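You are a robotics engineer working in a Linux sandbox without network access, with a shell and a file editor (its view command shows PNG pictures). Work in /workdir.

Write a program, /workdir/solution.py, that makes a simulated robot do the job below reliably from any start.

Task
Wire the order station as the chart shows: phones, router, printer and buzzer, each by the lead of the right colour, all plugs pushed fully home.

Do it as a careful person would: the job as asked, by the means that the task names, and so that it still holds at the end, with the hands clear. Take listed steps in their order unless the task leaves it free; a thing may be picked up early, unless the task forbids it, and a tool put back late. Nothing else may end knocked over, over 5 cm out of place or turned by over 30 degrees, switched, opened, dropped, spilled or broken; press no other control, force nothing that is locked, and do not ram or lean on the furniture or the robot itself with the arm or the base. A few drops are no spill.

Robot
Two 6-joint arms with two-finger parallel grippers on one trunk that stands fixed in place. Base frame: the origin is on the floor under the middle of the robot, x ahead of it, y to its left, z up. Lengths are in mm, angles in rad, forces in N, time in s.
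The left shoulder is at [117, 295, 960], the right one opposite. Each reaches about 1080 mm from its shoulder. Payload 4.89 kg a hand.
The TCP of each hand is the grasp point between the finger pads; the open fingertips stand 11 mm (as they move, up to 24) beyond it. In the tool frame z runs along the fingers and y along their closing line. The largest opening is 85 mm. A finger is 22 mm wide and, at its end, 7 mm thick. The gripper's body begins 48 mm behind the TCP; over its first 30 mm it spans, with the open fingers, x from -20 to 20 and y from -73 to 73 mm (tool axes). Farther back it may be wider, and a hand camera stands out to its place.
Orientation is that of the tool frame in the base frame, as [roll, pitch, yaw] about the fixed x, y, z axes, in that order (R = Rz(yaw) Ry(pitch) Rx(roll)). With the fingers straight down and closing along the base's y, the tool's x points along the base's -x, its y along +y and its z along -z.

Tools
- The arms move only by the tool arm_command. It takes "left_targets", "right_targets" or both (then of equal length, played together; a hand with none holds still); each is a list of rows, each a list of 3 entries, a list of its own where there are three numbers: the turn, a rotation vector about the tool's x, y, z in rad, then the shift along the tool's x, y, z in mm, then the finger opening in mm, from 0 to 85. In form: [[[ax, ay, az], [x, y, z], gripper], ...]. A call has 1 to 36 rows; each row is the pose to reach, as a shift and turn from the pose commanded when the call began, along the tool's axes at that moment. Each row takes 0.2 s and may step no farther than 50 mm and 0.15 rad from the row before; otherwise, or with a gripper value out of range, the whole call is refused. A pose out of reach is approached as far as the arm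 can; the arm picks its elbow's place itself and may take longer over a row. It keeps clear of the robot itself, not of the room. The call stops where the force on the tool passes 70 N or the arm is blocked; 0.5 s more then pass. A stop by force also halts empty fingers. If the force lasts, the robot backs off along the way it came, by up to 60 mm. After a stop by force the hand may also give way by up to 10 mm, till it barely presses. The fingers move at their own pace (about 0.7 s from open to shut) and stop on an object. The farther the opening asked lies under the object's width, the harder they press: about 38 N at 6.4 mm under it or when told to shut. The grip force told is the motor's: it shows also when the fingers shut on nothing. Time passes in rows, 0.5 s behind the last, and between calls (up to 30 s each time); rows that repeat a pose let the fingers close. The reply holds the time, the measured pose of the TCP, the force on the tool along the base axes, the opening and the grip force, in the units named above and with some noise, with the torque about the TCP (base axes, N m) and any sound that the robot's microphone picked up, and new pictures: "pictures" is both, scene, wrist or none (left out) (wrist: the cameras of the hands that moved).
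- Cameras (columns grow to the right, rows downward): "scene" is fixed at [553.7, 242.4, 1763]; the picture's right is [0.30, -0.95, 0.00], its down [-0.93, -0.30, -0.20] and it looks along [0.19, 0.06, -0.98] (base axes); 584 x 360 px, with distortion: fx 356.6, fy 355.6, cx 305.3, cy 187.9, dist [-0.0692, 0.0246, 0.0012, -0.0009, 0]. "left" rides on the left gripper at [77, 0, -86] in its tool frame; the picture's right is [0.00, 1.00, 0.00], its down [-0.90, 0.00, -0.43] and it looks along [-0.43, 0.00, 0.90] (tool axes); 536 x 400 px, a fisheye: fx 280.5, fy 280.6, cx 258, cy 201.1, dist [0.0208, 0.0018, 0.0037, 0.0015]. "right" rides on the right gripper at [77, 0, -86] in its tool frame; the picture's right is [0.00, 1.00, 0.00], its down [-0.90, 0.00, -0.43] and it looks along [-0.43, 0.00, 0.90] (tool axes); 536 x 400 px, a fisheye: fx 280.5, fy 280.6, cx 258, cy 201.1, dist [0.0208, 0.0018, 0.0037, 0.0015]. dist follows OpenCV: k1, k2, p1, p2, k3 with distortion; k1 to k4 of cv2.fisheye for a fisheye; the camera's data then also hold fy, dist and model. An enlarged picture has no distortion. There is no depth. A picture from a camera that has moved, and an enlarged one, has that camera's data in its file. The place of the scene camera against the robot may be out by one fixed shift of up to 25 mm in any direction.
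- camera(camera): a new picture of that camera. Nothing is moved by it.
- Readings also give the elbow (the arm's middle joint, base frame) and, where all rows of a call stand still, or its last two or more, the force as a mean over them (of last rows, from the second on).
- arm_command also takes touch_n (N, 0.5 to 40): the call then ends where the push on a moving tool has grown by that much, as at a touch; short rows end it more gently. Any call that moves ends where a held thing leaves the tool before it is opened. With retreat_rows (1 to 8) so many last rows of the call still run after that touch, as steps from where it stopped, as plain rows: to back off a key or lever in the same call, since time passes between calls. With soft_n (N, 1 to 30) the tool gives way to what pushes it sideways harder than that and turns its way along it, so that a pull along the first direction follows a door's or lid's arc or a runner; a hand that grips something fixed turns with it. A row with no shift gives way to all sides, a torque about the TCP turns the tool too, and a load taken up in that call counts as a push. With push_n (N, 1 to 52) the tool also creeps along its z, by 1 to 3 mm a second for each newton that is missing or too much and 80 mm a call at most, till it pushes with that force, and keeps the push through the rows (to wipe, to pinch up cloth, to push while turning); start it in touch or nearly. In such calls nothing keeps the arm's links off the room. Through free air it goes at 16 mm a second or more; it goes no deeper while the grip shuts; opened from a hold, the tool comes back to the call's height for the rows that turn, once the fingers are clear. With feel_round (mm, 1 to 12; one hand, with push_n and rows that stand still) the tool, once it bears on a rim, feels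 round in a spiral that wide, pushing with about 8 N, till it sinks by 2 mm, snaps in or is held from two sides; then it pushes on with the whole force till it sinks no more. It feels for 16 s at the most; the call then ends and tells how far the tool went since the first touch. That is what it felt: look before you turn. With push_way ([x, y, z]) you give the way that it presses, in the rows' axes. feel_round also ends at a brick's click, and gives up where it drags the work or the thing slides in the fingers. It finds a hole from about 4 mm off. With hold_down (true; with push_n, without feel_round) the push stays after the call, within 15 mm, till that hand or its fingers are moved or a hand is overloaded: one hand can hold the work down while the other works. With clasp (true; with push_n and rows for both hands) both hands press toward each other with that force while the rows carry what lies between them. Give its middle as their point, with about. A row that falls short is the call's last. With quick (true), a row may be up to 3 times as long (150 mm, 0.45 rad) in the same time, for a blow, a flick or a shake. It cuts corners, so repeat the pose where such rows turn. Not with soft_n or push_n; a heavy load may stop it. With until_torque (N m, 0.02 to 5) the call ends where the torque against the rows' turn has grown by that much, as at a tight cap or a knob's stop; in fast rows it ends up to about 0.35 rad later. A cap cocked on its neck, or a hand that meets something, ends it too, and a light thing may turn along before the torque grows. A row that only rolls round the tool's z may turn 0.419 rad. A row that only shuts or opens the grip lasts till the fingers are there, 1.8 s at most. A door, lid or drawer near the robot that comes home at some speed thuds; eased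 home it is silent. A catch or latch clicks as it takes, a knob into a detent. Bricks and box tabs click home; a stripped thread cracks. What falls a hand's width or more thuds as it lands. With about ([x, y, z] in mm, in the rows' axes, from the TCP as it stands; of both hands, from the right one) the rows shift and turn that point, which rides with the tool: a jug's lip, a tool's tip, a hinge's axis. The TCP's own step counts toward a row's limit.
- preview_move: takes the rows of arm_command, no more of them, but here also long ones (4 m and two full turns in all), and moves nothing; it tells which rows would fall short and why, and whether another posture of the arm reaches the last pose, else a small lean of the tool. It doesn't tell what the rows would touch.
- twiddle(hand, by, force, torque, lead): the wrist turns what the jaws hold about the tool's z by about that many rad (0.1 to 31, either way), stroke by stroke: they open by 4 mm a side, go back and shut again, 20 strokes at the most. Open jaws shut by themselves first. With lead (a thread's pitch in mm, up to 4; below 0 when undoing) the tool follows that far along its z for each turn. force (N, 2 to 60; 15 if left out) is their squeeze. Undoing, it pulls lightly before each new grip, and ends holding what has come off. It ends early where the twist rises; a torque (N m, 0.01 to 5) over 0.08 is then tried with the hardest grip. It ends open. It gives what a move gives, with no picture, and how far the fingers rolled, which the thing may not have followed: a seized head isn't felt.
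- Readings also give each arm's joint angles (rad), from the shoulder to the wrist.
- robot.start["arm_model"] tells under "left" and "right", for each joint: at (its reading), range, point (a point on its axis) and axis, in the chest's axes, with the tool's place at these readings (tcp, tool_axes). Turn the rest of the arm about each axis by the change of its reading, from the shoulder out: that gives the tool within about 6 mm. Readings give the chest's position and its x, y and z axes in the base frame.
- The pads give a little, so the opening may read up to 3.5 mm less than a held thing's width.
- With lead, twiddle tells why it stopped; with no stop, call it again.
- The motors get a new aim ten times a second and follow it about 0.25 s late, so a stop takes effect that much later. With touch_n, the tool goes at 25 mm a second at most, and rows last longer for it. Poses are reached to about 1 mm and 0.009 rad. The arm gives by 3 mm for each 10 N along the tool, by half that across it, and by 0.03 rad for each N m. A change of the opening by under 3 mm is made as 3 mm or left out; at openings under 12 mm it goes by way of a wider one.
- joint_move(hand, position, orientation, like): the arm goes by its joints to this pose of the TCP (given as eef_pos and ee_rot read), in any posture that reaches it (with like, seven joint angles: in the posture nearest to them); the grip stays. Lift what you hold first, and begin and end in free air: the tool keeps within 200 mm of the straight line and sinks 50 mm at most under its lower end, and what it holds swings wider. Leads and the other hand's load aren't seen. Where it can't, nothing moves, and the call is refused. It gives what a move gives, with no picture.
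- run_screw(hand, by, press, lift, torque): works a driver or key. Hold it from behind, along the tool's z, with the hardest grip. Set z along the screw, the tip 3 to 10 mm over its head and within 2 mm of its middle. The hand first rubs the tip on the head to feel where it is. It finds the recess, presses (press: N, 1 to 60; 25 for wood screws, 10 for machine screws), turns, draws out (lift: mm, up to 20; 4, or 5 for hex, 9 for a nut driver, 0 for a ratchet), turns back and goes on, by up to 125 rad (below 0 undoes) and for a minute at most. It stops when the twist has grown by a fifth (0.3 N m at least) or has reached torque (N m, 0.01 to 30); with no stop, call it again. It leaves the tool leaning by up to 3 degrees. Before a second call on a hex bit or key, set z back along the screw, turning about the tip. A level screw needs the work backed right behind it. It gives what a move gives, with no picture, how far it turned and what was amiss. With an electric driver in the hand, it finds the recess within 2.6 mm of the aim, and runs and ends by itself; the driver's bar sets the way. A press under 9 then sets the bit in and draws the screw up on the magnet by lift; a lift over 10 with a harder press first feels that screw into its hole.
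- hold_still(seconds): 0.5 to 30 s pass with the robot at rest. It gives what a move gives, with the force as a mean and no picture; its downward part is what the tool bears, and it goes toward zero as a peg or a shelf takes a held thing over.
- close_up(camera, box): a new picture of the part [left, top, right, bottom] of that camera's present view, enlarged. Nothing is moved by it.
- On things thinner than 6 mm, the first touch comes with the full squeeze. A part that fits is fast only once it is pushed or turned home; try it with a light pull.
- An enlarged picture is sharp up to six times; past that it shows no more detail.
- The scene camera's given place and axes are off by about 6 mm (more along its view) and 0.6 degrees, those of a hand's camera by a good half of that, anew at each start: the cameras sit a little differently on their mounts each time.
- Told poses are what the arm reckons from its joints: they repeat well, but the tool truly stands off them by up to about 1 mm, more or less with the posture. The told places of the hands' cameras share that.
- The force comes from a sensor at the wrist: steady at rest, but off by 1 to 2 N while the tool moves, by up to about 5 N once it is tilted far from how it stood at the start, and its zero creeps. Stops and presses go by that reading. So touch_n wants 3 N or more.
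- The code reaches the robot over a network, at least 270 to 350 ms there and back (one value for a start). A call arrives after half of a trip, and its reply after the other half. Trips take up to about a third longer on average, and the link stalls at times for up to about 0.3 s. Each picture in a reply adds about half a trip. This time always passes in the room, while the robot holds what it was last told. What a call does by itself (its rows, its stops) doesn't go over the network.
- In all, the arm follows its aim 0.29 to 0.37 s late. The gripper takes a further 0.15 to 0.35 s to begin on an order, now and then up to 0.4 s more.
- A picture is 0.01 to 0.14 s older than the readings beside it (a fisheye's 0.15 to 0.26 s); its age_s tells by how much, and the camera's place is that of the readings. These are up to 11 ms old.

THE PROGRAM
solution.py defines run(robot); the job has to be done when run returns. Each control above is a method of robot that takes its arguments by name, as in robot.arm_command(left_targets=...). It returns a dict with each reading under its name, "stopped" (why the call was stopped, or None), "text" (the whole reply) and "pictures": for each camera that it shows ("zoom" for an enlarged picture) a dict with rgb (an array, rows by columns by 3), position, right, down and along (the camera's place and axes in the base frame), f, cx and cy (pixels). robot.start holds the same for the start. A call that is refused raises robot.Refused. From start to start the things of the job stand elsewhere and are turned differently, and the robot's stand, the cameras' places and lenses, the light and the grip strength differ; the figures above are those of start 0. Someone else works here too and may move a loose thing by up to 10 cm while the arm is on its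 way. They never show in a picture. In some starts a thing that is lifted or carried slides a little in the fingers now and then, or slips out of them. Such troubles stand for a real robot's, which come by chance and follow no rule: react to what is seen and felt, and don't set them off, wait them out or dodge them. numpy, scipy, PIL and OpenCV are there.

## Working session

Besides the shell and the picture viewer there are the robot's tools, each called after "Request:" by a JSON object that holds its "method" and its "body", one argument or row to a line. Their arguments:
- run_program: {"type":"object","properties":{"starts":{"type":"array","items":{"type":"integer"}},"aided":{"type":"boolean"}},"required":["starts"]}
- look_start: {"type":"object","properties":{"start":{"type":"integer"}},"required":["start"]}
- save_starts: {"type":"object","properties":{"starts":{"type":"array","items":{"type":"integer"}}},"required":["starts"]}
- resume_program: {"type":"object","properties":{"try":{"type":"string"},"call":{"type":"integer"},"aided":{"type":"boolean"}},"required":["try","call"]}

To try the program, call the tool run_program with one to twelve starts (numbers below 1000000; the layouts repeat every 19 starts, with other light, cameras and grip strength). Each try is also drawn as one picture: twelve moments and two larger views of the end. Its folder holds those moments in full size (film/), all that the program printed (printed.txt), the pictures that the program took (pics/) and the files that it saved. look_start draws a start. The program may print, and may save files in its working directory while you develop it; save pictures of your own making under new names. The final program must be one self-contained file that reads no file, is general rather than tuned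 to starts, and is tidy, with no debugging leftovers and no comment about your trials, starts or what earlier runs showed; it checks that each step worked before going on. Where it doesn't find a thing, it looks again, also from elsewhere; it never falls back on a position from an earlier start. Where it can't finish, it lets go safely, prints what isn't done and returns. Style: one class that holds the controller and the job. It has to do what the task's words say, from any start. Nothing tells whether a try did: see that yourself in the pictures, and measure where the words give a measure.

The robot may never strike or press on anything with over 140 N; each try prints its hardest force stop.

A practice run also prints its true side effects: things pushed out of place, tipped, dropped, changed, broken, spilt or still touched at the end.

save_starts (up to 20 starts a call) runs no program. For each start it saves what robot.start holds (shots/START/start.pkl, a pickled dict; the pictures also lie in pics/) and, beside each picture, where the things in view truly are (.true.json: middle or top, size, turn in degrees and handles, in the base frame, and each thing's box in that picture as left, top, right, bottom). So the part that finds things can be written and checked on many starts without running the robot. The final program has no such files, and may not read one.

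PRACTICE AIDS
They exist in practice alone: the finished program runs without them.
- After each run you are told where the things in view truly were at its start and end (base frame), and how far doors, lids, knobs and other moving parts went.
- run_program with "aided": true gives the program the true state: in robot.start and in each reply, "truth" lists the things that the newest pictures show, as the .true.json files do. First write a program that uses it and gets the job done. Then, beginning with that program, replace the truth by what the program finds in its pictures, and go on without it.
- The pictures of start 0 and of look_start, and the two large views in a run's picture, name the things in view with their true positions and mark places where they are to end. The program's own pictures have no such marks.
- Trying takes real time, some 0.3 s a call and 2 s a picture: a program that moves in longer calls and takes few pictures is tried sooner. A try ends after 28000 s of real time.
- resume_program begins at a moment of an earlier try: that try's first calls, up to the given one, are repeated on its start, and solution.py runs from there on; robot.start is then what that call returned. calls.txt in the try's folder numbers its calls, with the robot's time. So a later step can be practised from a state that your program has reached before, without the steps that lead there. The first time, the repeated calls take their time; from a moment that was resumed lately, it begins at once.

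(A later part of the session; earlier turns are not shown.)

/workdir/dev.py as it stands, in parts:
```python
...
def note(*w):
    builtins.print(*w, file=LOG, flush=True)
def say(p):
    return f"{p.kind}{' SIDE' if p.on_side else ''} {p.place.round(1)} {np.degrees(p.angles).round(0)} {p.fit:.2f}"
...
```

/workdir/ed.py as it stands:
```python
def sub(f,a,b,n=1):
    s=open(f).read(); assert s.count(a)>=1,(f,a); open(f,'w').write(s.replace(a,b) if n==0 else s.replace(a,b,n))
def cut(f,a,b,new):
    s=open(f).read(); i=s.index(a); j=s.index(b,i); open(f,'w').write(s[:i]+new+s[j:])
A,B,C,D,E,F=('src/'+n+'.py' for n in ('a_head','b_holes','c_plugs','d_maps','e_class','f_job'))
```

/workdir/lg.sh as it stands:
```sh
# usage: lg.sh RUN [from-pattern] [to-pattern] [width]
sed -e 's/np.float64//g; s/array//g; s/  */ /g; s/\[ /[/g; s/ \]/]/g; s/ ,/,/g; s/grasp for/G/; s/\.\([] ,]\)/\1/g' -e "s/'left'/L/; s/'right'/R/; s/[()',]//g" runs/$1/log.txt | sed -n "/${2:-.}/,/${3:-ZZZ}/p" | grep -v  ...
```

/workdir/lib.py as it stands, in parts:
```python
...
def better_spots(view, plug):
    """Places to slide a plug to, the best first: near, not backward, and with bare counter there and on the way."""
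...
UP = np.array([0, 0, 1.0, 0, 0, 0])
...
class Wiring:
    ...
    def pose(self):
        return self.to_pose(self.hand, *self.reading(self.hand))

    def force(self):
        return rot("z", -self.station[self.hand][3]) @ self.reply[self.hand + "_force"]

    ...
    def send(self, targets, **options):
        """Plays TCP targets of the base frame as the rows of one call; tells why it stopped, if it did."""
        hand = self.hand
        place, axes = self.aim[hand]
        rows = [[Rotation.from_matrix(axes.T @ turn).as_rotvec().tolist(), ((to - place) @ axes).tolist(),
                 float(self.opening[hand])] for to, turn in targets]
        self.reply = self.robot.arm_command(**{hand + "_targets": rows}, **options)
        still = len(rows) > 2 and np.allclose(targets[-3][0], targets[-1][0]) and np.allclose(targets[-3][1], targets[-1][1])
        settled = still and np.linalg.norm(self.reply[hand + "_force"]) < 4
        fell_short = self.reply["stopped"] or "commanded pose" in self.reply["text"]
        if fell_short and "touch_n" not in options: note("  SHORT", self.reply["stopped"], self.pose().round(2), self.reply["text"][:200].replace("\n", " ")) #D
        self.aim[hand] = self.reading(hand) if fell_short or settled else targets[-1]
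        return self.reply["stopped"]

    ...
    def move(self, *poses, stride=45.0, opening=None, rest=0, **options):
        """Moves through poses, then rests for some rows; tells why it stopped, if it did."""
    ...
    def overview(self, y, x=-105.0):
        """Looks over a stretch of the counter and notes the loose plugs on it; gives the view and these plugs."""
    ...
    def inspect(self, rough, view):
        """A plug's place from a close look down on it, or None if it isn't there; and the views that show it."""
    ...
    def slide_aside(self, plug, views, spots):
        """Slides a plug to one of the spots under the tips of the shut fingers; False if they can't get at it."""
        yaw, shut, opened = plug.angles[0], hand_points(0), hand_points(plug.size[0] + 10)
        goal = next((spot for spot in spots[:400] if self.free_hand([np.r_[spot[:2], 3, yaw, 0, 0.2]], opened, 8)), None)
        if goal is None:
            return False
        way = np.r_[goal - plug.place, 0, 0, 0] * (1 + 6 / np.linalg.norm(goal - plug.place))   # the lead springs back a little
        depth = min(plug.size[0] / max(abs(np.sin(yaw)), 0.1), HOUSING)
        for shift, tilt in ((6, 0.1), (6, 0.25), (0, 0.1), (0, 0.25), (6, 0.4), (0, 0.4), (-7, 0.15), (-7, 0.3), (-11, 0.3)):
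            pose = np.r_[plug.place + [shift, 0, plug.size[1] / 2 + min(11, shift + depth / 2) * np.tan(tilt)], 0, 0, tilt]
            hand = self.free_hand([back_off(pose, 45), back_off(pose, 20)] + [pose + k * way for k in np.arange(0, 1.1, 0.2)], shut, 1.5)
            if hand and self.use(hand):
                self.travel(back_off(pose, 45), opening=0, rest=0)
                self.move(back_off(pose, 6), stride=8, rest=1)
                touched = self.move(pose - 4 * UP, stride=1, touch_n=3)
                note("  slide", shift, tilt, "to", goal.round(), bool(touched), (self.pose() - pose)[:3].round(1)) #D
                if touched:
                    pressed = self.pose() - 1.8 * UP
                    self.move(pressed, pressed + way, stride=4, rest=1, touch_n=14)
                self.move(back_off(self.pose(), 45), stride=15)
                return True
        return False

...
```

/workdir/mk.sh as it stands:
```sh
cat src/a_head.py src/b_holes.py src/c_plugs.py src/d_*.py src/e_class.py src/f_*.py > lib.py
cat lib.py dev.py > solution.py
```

```bash
cd /workdir && cat > ct.py <<'E'
import sys
run,a,b=sys.argv[1],int(sys.argv[2]),int(sys.argv[3]); n=0; t0=0; out=[]
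for l in open(f'runs/{run}/calls.txt'):
    w=l.split()
    if not w[0].isdigit(): continue
    t=float(w[1]); n+='close_up' in l
    if a<=n<=b: out.append(f'[{n}]' if 'close_up' in l else f'{w[0]}:{t-t0:.1f}')
    t0=t
print(*out)
E
python3 ct.py 015_start19 64 67; python3 ct.py 011_start0 2 3; grep -a slide runs/015_start19/log.txt; for s in 34 37; do python3 lg2.py 015_start$s | grep -v '^[0-9]* [a-z]* [^G]*G[0-9.]* G[0-9.]* g\( high\)\? OK$'; done
```

```text
[64] 229:2.8 230:2.2 231:2.9 232:2.3 233:1.8 234:2.6 [65] 236:3.4 [66] 238:2.8 239:2.2 240:2.9 241:5.0 242:1.6 243:2.6 [67] 245:3.4
[2] 6:4.1 [3] 8:3.3
  slide 6 0.1 to [-105.   77.    5.] True [-0.5  0.5  2.4]
  slide 6 0.1 to [-70. 333.   5.] True [ 0.1  0.4 -0.2]
  slide 6 0.1 to [-73. 337.   5.] True [-0.6 -0.1 -0.2]

25 blu lan(-74,-218,6;109°.89) lan(-32,-204,6;109°.89) G- slide(6,0.1)>-76,-155
27 blu lan(-40,-192,6;106°.90) lan(-73,-218,6;109°.89) G- slide(6,0.1)>-75,-153
34 blu lan(-76,-216,6;80°.89) G1.93 slide(6,0.1)>-90,-205
56 pin usb-a(-25,-18,5;51°.85) G- slide(6,0.1)>-60,12
58 pin usb-a(-33,-11,5;59°.82) G- slide(6,0.1)>-68,9
60 pin usb-a(-40,-7,5;64°.84) G- cable94c2.2 GL- slide(6,0.1)>-69,8
63 pin usb-a(-33,-11,5;55°.80) G- GL- slide(6,0.1)>-63,9
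65 pin usb-a(-39,-6,5;62°.83) G- slide(6,0.1)>-68,9 regrip unplugFalse hoist high OK
69 pin usb-a(-153,-162,5;-84°.63) G2.99 slide(6,0.1)>-153,-142
71 pin usb-aS(-138,-153,8;-79°.68) GL4.05 hov:usb-aS(-138,-153,8;-80°.62) GL2.94 g lay[-137 -187]
74 pin usb-aS(-131,-187,8;-79°.55) cable59c2.0 p3.0
77 pin usb-aS(-102,-175,9;-94°.78) slide(6,0.1)>-118,-240
79 pin usb-aS(-104,-193,8;-78°.83) GL1.63 GL0.67 g lay[-97 -188] regrip unplugFalse hoist high OK
84 pin usb-aS(-138,-192,9;-52°.67) GL2.91 GL2.04 g lay[-113 -159]
87 yel usb-c(-179,294,4;87°.91) usb-a(-135,292,5;88°.89) G5.51 slide(6,0.1)>-145,307
99 gre usb-c(-78,380,4;60°.93) usb-a(-40,357,5;59°.88) G2.87 slide(6,0.1)>-60,352
106 gre usb-c(-76,365,4;76°.89) G1.89 slide(6,0.1)>-90,375
115 review router LAN:0.0,0.0/0.0 router 12 V:1.0,0.3/0.31
118 blu lan(-29,-243,6;-42°.71) G4.25 cable44c1.6 p2.3
127 blu 
128 blu lan(-38,-222,6;1°.62) seen:lan(-40,-221,6;-3°.50) G6.19 slide(-7,0.15)>-45,-181 z5.9
130 blu lan(-36,-222,6;5°.59) seen:lan(-37,-222,6;2°.51) G7.16 cable179c3.4 p2.3 drawstop drawstop
133 blu lanS(-40,-150,8;60°.84) slide(6,0.25)>-60,-145
137 blu lanS(-41,-148,8;64°.47) G2.17 hov:lan(-40,-147,8;63°.59) G0.65 GRIP12.2/15.0f-1
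142 blu lanS(-43,-147,8;66°.52) G2.08 hov:lan(-42,-146,6;65°.63) G1.28 GRIP12.2/15.0f0
145 blu lanS(-46,-147,7;69°.54) G2.21 hov:lan(-46,-146,10;69°.57) G0.61 GRIP12.2/15.0f0
148 blu lanS(-50,-146,7;73°.62) G2.13 hov:lan(-50,-145,9;73°.51) G0.99 GRIP12.2/15.0f2
151 blu lanS(-54,-145,7;77°.63) G1.8 hov:lan(-54,-143,9;76°.53) G1.61 GRIP18.6/15.0f0
154 blu lanS(-54,-145,7;77°.60) G1.81 hov:lan(-54,-143,9;76°.53) G1.62 GRIP18.2/15.0f0
157 blu lanS(-54,-145,7;76°.62) G1.82 hov:lan(-54,-143,10;76°.51) G1.32 GRIP18.6/15.0f1
162 pin usb-a(-109,-159,5;-54°.64) seen:usb-a(-109,-159,5;-54°.47) G1.36 hov:usb-a(-109,-159,5;-54°.37)
165 pin usb-a(-109,-159,5;-54°.66) seen:usb-a(-109,-158,5;-54°.48) G1.69 hov:usb-a(-111,-160,5;-59°.48) G3.39 g OK
172 review printer LAN:0.0,0.0/0.0 router 12 V:1.7,0.9/0.36 charger 12 V:0.0,0.4/0.34
184 blu lan(-34,-22,6;13°.73) seen:lan(-33,-22,6;13°.58) G2.82 slide(-11,0.3)>-68,-17
186 blu lan(-50,-28,6;9°.62) G2.22 G1.3 GRIP3.0/15.0f7
189 blu lan(-40,-28,6;6°.56) G4.13 slide(-7,0.15)>-66,-13
191 blu lan(-38,-26,6;6°.53) G5.01 cable79c9.1 p3.0
201 review router 12 V:0.6,-0.3/0.33 charger 3:0.0,0.0/0.0
202 yel usb-a(-174,-60,5;-94°.79) G1.8 slide(6,0.1)>-169,-79 z2.5
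211 review router 12 V:0.4,0.1/0.34
END [] 1818.0 real 3143 cpu 139

31 bla barrel(-60,76,6;97°.78) barrel(-104,84,6;83°.65) G3.56 slide(6,0.1)>-70,91
38 bla barrel(-104,82,6;89°.60) pink:usb-a(-41,-37,5;99°.88) slide(6,0.1)>-71,-12
41 bla barrel(-104,82,6;89°.69) pink:usb-a(-50,-26,5;108°.88) slide(6,0.1)>-75,-1
44 bla barrel(-104,82,6;89°.66) G2.12 slide(6,0.1)>-114,97
46 bla barrel(-107,93,6;95°.65) G5.24 slide(6,0.1)>-122,103
53 pin usb-c(-82,-24,4;98°.89) usb-a(-57,-20,5;113°.87) G4.62 cable54c4.9 p2.4 drawstop drawstop drawstop
56 pin usb-c(-81,-24,4;100°.90) usb-a(-56,-20,5;113°.89) G5.1 GL5.52 GL4.97 STOP[-2 9 1] g lay[-98 -6]
64 pin usb-a(-9,-12,5;88°.71) G- slide(-7,0.15)>-69,-12
66 pin usb-a(-10,-13,5;87°.75) G- slide(-7,0.15)>-69,-8
68 pin usb-a(-10,-14,5;87°.67) G- cable194c3.6 p0.0 GL- slide(-7,0.15)>-64,-8
71 pin usb-a(-11,-19,5;80°.69) G- GL- slide(-7,0.15)>-70,-4
73 pin usb-a(-11,-19,5;80°.70) G- slide(-7,0.15)>-66,-4 regrip unplugFalse hoist high OK
80 pin usb-a(-70,-252,5;-86°.48) seen:usb-aS(-74,-253,9;-78°.24)
83 pin usb-a(-70,-252,5;-87°.49) seen:usb-a(-72,-251,5;-87°.10) regrip unplugFalse hoist high OK
87 pin usb-a(-135,-182,5;-71°.78) G3.23 slide(6,0.1)>-136,-203
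89 pin usb-a(-133,-198,5;-69°.85) G6.86 slide(6,0.1)>-148,-208
96 yel usb-c(-103,349,4;79°.87) green:usb-a(-50,244,5;92°.77) slide(6,0.1)>-64,284
99 yel usb-c(-103,349,4;79°.88) green:usb-a(-54,264,5;91°.77) slide(6,0.1)>-64,285
119 review router 12 V:0.9,-0.2/0.33
120 pin usb-a(-137,-198,5;-75°.88) G4.72 cable54c0.8 p2.7
130 review router 12 V:0.5,-0.2/0.32
END [] 1123.2 real 2053 cpu 96
```

```bash
cd /workdir && python3 - <<'EOF'
from ed import *
sub(F,'''                    pressed = self.pose() - 1.8 * UP
                    self.move(pressed, pressed + way, stride=4, rest=1, touch_n=14)
''','''                    self.move(rest=3, push_n=PUSH[0])
                    note("  pressed", self.force().round(1)) #D
                    self.move(self.pose() + way, stride=PUSH[1], rest=1, push_n=PUSH[0])
                    note("  slid", (self.pose() - pose - way)[:3].round(1), self.force().round(1), self.reply["stopped"]) #D
''')
sub(E,'''        if fell_short and "touch_n" not in options: note(''','''        if self.reply["stopped"] and "touch" not in str(self.reply["stopped"]): note("STOPPED", self.reply["stopped"], options, self.pose().round(1), self.force().round(1)) #D
        if "pop" in self.reply["text"]: note("STOPPED pop", self.pose().round()) #D
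        if fell_short and "touch_n" not in options: note(''')
EOF
cat > e4.py <<'E'
PUSH=[5,4]
def experiment(w):
    for colour,y,trials in (('pink',40,((5,4),(9,4))),('green',350,((5,2),(3,4))),('blue',-280,((5,8),(14,4)))):
        view,plugs=w.overview(y)
        rough=max((p for p in plugs if p.colour==colour),key=lambda p:p.place[0])
        for t in trials:
            PUSH[:]=t
            plug,views=w.inspect(rough,view)
            w.slide_aside(plug,views,better_spots(view,plug))
            view,plugs=w.overview(y)
            rough=min((p for p in plugs if p.colour==colour and p.kind==plug.kind),key=lambda p:np.linalg.norm(p.place-plug.place-[-5,30,0]))
            note('RESULT',t,plug.place.round(),say(rough))
E
python3 res.py e4.py 009_start4 17; grep -a "stopped\|SHORT" runs/009_start*/log.txt | head -3 | cut -c1-200
```

```text
009_start4 call 47 time 103.0
runs/009_start0/log.txt:stopped in row 20 (left hand): the force on the tool changed by as much as was asked; the commanded pose now lies on the row's line, as far along as the tool got
runs/009_start1/log.txt:stopped in row 20 (left hand): the force on the tool changed by as much as was asked; the commanded pose now lies on the row's line, as far along as the tool got
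runs/009_start11/log.txt:stopped in row 19 (right hand): the force on the tool changed by as much as was asked; the commanded pose now lies on the row's line, as far along as the tool got
```

Request:
{"method": "resume_program", "body": {
  "try": "009_start4",
  "call": 47
}}

```text
start 4: the program ran to its end; ended at 264 s after 67 calls; force stops 1, the hardest at 70 N; side effects: none; picture: runs/016_start4/film.png
truly, at the start (base frame, mm): green lead middle [850.0, 502.0, 742.0]; green plug middle [811.0, 627.0, 745.0], turned 40.0 degrees; green plug middle [777.0, 598.0, 744.0], turned 40.0 degrees; yellow lead middle [646.0, 400.0, 740.0]; yellow plug middle [726.0, 502.0, 745.0], turned -28.0 degrees; yellow plug middle [686.0, 521.0, 744.0], turned -28.0 degrees; pink lead middle [791.0, 153.0, 742.0]; pink plug middle [830.0, 276.0, 745.0], turned -8.0 degrees; pink plug middle [786.0, 281.0, 744.0], turned -8.0 degrees; black lead middle [678.0, 179.0, 742.0]; black plug middle [746.0, 289.0, 746.0], turned -22.0 degrees; black plug middle [705.0, 305.0, 746.0], turned -22.0 degrees; blue lead middle [755.0, -158.0, 742.0]; blue plug middle [821.0, -46.0, 746.0], turned -22.0 degrees; blue plug middle [780.0, -29.0, 746.0], turned -22.0 degrees; white lead middle [685.0, -146.0, 742.0]
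truly, at the end (base frame, mm): green lead middle [842.0, 513.0, 742.0]; green plug middle [788.0, 646.0, 745.0], turned 37.0 degrees; green plug middle [777.0, 599.0, 744.0], turned 40.0 degrees; yellow lead middle [646.0, 400.0, 740.0]; yellow plug middle [726.0, 502.0, 745.0], turned -28.0 degrees; yellow plug middle [686.0, 521.0, 744.0], turned -28.0 degrees; pink lead middle [810.0, 180.0, 742.0]; pink plug middle [810.0, 323.0, 745.0], turned 3.0 degrees; pink plug middle [785.0, 282.0, 744.0], turned -12.0 degrees; black lead middle [678.0, 179.0, 742.0]; black plug middle [746.0, 289.0, 746.0], turned -22.0 degrees; black plug middle [705.0, 305.0, 746.0], turned -22.0 degrees; blue lead middle [760.0, -147.0, 742.0]; blue plug middle [818.0, -20.0, 746.0], turned -19.0 degrees; blue plug middle [780.0, -29.0, 746.0], turned -22.0 degrees; white lead middle [698.0, -158.0, 750.0]
```

```bash
cd /workdir; R=$(ls runs | tail -1); sh lg.sh $R . ZZZ 200
```

```text
STOPPED stopped in row 9 left hand: the force on the tool changed by as much as was asked; the commanded pose now lies on the rows line as far along as the tool got {touch_n: 3} [-29.1 32 10.9 -0 0 0.
 slide 6 0.1 to [-80 97 5] True [-0.5 0.3 0.1]
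 pressed [-2.2 0.2 5.1]
 slid [2.6 -0.9 -9.9] [1.4 -2.2 6] None
[3]RESULT 5 4 [-35 32 5] usb-a [-45.2 51.7 4.7] [84 -0 2] 0.79
STOPPED stopped in row 8 left hand: the force on the tool changed by as much as was asked; the commanded pose now lies on the rows line as far along as the tool got {touch_n: 3} [-39.3 52 10.9 -0 -0 0
 slide 6 0.1 to [-70 97 5] True [-0.4 -0.3 0.2]
 pressed [-2.9 0.4 8.3]
 slid [0.4 0.6 -5.8] [0.1 0.5 0.5] None
[5]RESULT 9 4 [-45 52 5] usb-a [-54.4 77.7 4.6] [93 -2 2] 0.83
STOPPED stopped in row 8 left hand: the force on the tool changed by as much as was asked; the commanded pose now lies on the rows line as far along as the tool got {touch_n: 3} [-48.2 383.7 10.9 0 0 
 slide 6 0.1 to [-69 393 5] True [-0.2 0.4 0]
 pressed [-1.7 -0.1 4.4]
 slid [1.5 -0.3 -0.1] [2.2 -1.4 5.6] None
[8]RESULT 5 2 [-54 383 5] usb-a [-72.6 395.1 4.8] [129 -4 -0] 0.84
STOPPED stopped in row 9 left hand: the force on the tool changed by as much as was asked; the commanded pose now lies on the rows line as far along as the tool got {touch_n: 3} [-67 395.4 10.8 0 0 0.
 slide 6 0.1 to [-83 411 5] True [-0.5 -0.1 -0.1]
 pressed [-0.6 -0.1 2.5]
 slid [0 -0.6 -0.3] [-1.3 -0.8 2.3] None
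[10]RESULT 3 4 [-73 396 5] usb-a [-77.2 401.8 4.9] [126 -4 0] 0.85
STOPPED stopped in row 10 left hand: the force on the tool changed by as much as was asked; the commanded pose now lies on the rows line as far along as the tool got {touch_n: 3} [-37.7 -292.7 13 0 -0
 slide 6 0.1 to [-74 -213 6] True [0.2 -0.2 0.3]
 pressed [-2 1.1 5.5]
 slid [2.1 -1.8 -11.6] [-0.1 -2.2 4.4] None
[13]RESULT 5 8 [-44 -293 6] lan [-47.5 -280.8 5.8] [69 -3 0] 0.88
STOPPED stopped in row 9 left hand: the force on the tool changed by as much as was asked; the commanded pose now lies on the rows line as far along as the tool got {touch_n: 3} [-41.7 -278.9 13.2 -0 
 slide 6 0.1 to [-72 -210 6] True [-0.6 1 0.5]
 pressed [-4.6 2.2 13.9]
STOPPED stopped in row 9 left hand: the force on the tool passed its limit at 70 N the readings are from after the stop; the commanded pose is now the measured one {push_n: 14} [-48.2 -256.2 12.5 -0 -
 SHORT stopped in row 9 left hand: the force on the tool passed its limit at 70 N the readings are from after the stop; the commanded pose is now the measured one [-48.15 -256.19 12.52 -0 -0.01 0.1] t
 slid [20 -51.9 -0.2] [-0.6 0.6 -0.5] stopped in row 9 left hand: the force on the tool passed its limit at 70 N the readings are from after the stop; the commanded pose is now the measured one
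[15]RESULT 14 4 [-47 -280 6] lan [-48.1 -266.9 5.8] [70 -3 -1] 0.87
END [charger 1 charger 12 V charger 2 charger 3 green phone pink phone printer BELL printer LAN router 12 V router LAN yellow phone] 263.4 real 230
```

```bash
cd /workdir && wc -l src/* && cat src/a_head* src/b_holes*
```

```text
  165 src/a_head.py
   43 src/b_holes.py
  232 src/c_plugs.py
   84 src/d_maps.py
  320 src/e_class.py
  510 src/f_job.py
 1354 total
"""Wires the order station: six leads, twelve plugs, each pushed home and checked.

Lengths are in mm and angles in rad.  The job is planned in the station's frame: its origin lies
on the counter at the foot of the devices' fronts, x runs into the sockets, y along the row to
the left and z up.  A hand's pose is [x, y, z, yaw, lean, tilt], taken at the fingertips: yaw is
the way a held plug points, lean a roll about that way, and tilt lays the hand back from it.
"""
import itertools
from dataclasses import dataclass, replace

import cv2
import numpy as np
from scipy.optimize import least_squares
from scipy.spatial.transform import Rotation

# The chart: each lead's colour, then the sockets of its right and its left end.
CHART = {
    "white": ("buzzer BELL", "printer BELL"),
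    "blue": ("printer LAN", "router LAN"),
    "black": ("router 12 V", "charger 12 V"),
    "pink": ("charger 1", "pink phone"),
    "yellow": ("charger 3", "yellow phone"),
    "green": ("charger 2", "green phone"),
}
# Each socket's kind and its place along the row.
SOCKETS = {
    "green phone": ("usb-c", 330.0), "yellow phone": ("usb-c", 238.0), "pink phone": ("usb-c", 146.0),
    "charger 1": ("usb-a", 60.0), "charger 2": ("usb-a", 20.0), "charger 3": ("usb-a", -20.0),
    "charger 12 V": ("barrel", -60.0), "router 12 V": ("barrel", -123.0), "router LAN": ("lan", -171.0),
    "printer LAN": ("lan", -243.0), "printer BELL": ("jack", -297.0), "buzzer BELL": ("jack", -375.0),
}
SOCKET_HEIGHT = 40.0
# Each kind: width and height of the housing; length, width and height of the pin; size of the hole.
KINDS = {
    "usb-a": dict(w=17.0, h=10.0, pin=(9.0, 12.0, 4.5), hole=(13.6, 5.9), round=False),
    "usb-c": dict(w=13.0, h=9.0, pin=(6.5, 8.3, 2.5), hole=(9.8, 3.8), round=False),
    "barrel": dict(w=12.0, h=12.0, pin=(9.0, 5.5, 5.5), hole=(6.8, 6.8), round=True),
    "lan": dict(w=15.0, h=12.0, pin=(11.8, 11.7, 8.0), hole=(13.1, 9.1), round=False),
    "jack": dict(w=11.0, h=11.0, pin=(13.4, 3.5, 3.5), hole=(4.6, 4.6), round=True),
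}
HOUSING, BOOT, EDGE = 28.0, 10.0, 2.2   # a housing's length, its boot's length, the radius of its edges
CABLE = 4.6                             # a cable's thickness
FINGERTIP = 23.6                        # beyond the TCP, with the fingers nearly shut
COUNTER = 740.0                         # a counter's usual height; the search begins there
# The devices as boxes, each by its lowest and its highest corner.
DEVICES = [box for y in (330, 238, 146) for box in (((0, y - 36, 34), (150, y + 36, 46)),
                                                    ((28, y - 30, 0), (150, y + 30, 34)),
                                                    ((55, y - 43, 0), (100, y + 43, 52)))]
DEVICES += [((0, -82, 0), (90, 82, 68)), ((0, -197, 0), (100, -97, 68)), ((85, -197, 0), (105, -97, 190)),
            ((0, -328, 0), (150, -212, 107)), ((30, -320, 0), (150, -220, 160)),
            ((0, -405, 0), (60, -345, 68)), ((8, -397, 0), (52, -353, 112)), ((135, -280, 0), (300, 200, 480))]
SURROUNDS = [((-600, 600, 0), (400, 900, 900)), ((-300, -900, 0), (400, -620, 300))]   # the wall, the high counter

TABLE, GREEN, YELLOW, PINK, BLUE, LIGHT, DARK, OTHER = range(8)
PAINT = dict(green=GREEN, yellow=YELLOW, pink=PINK, blue=BLUE, white=LIGHT, black=DARK)
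# Level patches by which the station is known: paint, x from and to, y from and to, z.
PATCHES = [(paint, 124, 148, y - 34, y + 34, 44) for paint, y in ((GREEN, 330), (YELLOW, 238), (PINK, 146))]
PATCHES += [(LIGHT, 8, 118, y - 31, y + 31, 44) for y in (330, 238, 146)]
PATCHES += [(LIGHT, 2, 88, -80, 80, 66), (DARK, 2, 98, -195, -99, 66), (DARK, 2, 148, -326, -214, 105),
            (LIGHT, 1, 9, -403, -347, 66), (TABLE, -70, -6, -420, 380, 0), (TABLE, 0, 150, 420, 460, 0)]


def rot(axis, angle):
    return Rotation.from_euler(axis, angle).as_matrix()


def heading(yaw):
    return np.array([np.cos(yaw), np.sin(yaw), 0.0])


def wrap(angle):
    return (angle + np.pi) % (2 * np.pi) - np.pi


def view_of(picture):
    """A picture with its camera's place and axes as arrays."""
    view = dict(picture)
    view["position"] = np.array(picture["position"], float)
    view["axes"] = np.array([picture[k] for k in ("right", "down", "along")], float)
    return view


def project(view, points):
    """The pixels at which points show; those behind the camera land far outside the picture."""
    x, y, z = np.moveaxis((np.asarray(points, float) - view["position"]) @ view["axes"].T, -1, 0)
    if view.get("model") == "fisheye":
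        r = np.hypot(x, y) + 1e-9
        t = np.arctan2(r, z)
        scale = t * np.polyval([*view["dist"][::-1], 1.0], t * t) / r
        x, y = x * scale, y * scale
    else:
        x, y = (np.clip(v / np.maximum(z, 1e-3), -20, 20) for v in (x, y))
        if view.get("dist") is not None:
            k1, k2, p1, p2, k3 = view["dist"]
            r2 = np.minimum(x * x + y * y, 2.0)
            scale = np.polyval([k3, k2, k1, 1.0], r2)
            x, y = (x * scale + 2 * p1 * x * y + p2 * (r2 + 2 * x * x),
                    y * scale + 2 * p2 * x * y + p1 * (r2 + 2 * y * y))
    return np.stack([view["cx"] + view["f"] * x, view["cy"] + view.get("fy", view["f"]) * y], -1)


def rays(view, pixels):
    """Unit directions through pixels of a picture without distortion."""
    flat = (np.asarray(pixels, float) - [view["cx"], view["cy"]]) / view["f"]
    way = np.concatenate([flat, np.ones_like(flat[..., :1])], -1) @ view["axes"]
    return way / np.linalg.norm(way, axis=-1, keepdims=True)


def sample(image, pixels, outside=0, smooth=True):
    """An image's values at a two-dimensional array of pixels."""
    pixels = pixels.astype(np.float32)
    return cv2.remap(image, pixels[..., 0], pixels[..., 1], cv2.INTER_LINEAR if smooth else cv2.INTER_NEAREST,
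                     borderValue=outside)


def grid(*spans):
    """All combinations of the given values, one axis of the result for each of them."""
    return np.stack(np.meshgrid(*spans, indexing="ij"), -1).astype(float)


def paints(rgb):
    """Sorts each pixel into the counter's orange, a lead's colour, light, dark or none of these."""
    soft = cv2.GaussianBlur(rgb.astype(np.float32), (0, 0), 0.7)
    hue, sat, value = cv2.split(cv2.cvtColor(soft, cv2.COLOR_RGB2HSV))
    orange = ((hue < 28) | (hue > 357)) & (sat > 0.36)
    level = np.median(value[orange & (value > 50)]) if (orange & (value > 50)).mean() > 0.02 else 150.0
    out = np.full(hue.shape, OTHER, np.uint8)
    out[orange] = TABLE
    out[(sat < 0.27) & (value > 0.62 * level)] = LIGHT
    out[value < level * np.interp(sat, [0.35, 0.7], [0.55, 0.3])] = DARK
    for paint, low, high, least in ((YELLOW, 31, 66, 0.5), (GREEN, 75, 175, 0.33), (BLUE, 200, 305, 0.35),
                                    (PINK, 305, 353, 0.3)):
        out[(hue > low) & (hue < high) & (sat > least) & (value > (0.4 if paint == PINK else 0.2) * level)] = paint
    return out


def locate_station(views):
    """The station's rough place [x, y, z, yaw] in the base frame, and how well it fits (0 to 1)."""
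    labelled = [(view, paints(view["rgb"])) for view in views]

    def seen(paint, points):
        return sum(sample((label == paint).astype(np.float32), project(view, points)) for view, label in labelled)

    spots = [grid(np.linspace(x0 + 3, x1 - 3, 3), np.linspace(y0 + 3, y1 - 3, 5), z).reshape(-1, 3)
             for _, x0, x1, y0, y1, z in PATCHES]
    weights = [2.0 if patch[0] in (GREEN, YELLOW, PINK) else 1.0 for patch in PATCHES]
    cell, rim = 10.0, 52
    xs, ys = np.arange(-300, 1800, cell), np.arange(-1500, 1500, cell)
    maps = [np.sqrt(seen(patch[0], grid(xs, ys, COUNTER + patch[5])[:, :, 0])) for patch in PATCHES]
    best = (-1.0, None)
    for yaw in np.arange(-1.4, 1.41, 0.035):
        score = 0.0
        for chart, points, weight in zip(maps, spots, weights):
            for i, j, _ in np.rint(points @ rot("z", yaw).T / cell).astype(int):
                score = score + weight * chart[rim + i:len(xs) - rim + i, rim + j:len(ys) - rim + j]
        i, j = np.unravel_index(score.argmax(), score.shape)
        best = max(best, (score[i, j], [xs[rim + i], ys[rim + j], COUNTER, yaw]))
    place = np.array(best[1])
    for step in (6.0, 4.0, 2.0):
        tries = place + grid(*[(-2, -1, 0, 1, 2)] * 4).reshape(-1, 4) * [step, step, step, step / 400]
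        turns = rot("z", tries[:, 3])
        score = sum(weight * seen(patch[0], tries[:, None, :3] + points @ turns.transpose(0, 2, 1)).mean(1)
                    for patch, points, weight in zip(PATCHES, spots, weights))
        place = tries[score > score.max() - 0.1].mean(0)
    return place, score.max() / sum(weights) / len(views)


def socket_place(name):
    return np.array([0.0, SOCKETS[name][1], SOCKET_HEIGHT])


def hole_pattern(kind, res):
    """A filter that answers to a hole's light rim round its dark inside."""
    w, h = KINDS[kind]["hole"]
    size = [2 * int((side / 2 + 0.9) * res) + 1 for side in (w, h)]
    a, b = ((np.arange(4 * n) - (4 * n - 1) / 2) / (4 * res) for n in size)
    if KINDS[kind]["round"]:
        depth = np.hypot(a[None], b[:, None]) - w / 2
    else:
        depth = np.maximum(abs(a[None]) - w / 2, abs(b[:, None]) - h / 2)
    rim, inside = (cv2.resize((abs(depth - mid) < 0.33).astype(np.float32), size, interpolation=cv2.INTER_AREA)
                   for mid in (0.33, -0.33))
    return rim / rim.sum() - inside / inside.sum()


def find_holes(view, names, search, play, res=6):
    """Where the named sockets show on the fronts: all shifted by up to search, each by play more."""
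    reach = int((search + play + 9) * res)
    steps = np.arange(-reach, reach + 1) / res
    grey = np.log(view["rgb"][..., 1:].sum(2, dtype=np.float32) + 12)
    scores = []
    for name in names:
        pixels = project(view, socket_place(name) + grid(0, steps, steps)[0].transpose(1, 0, 2))
        score = cv2.filter2D(sample(grey, pixels, float(grey.mean())), -1, hole_pattern(SOCKETS[name][0], res))
        scores.append(cv2.GaussianBlur(score, (0, 0), 0.7))
    slack = 2 * int(play * res) + 1
    joint = sum(cv2.dilate(score, np.ones((slack, slack), np.uint8)) for score in scores)
    joint[np.maximum(abs(steps)[None], abs(steps)[:, None]) > search] = -np.inf
    row, column = np.argwhere(joint > joint.max() - 0.01).mean(0)
    near = np.maximum(abs(np.arange(len(steps)) - column)[None], abs(np.arange(len(steps)) - row)[:, None]) <= slack / 2 + 2
    found = {}
    for name, score in zip(names, scores):
        j, i = np.unravel_index(np.where(near, score, -np.inf).argmax(), score.shape)
        if score[j, i] > 0.25:
            shift = [np.clip((a - c) / (2 * (a + c) - 4 * b - 1e-9), -1, 1) / res
                     for a, b, c in (score[j, i - 1:i + 2], score[j - 1:j + 2, i])]
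            found[name] = socket_place(name) + [0, steps[i] + shift[0], steps[j] + shift[1]]
    return found
```

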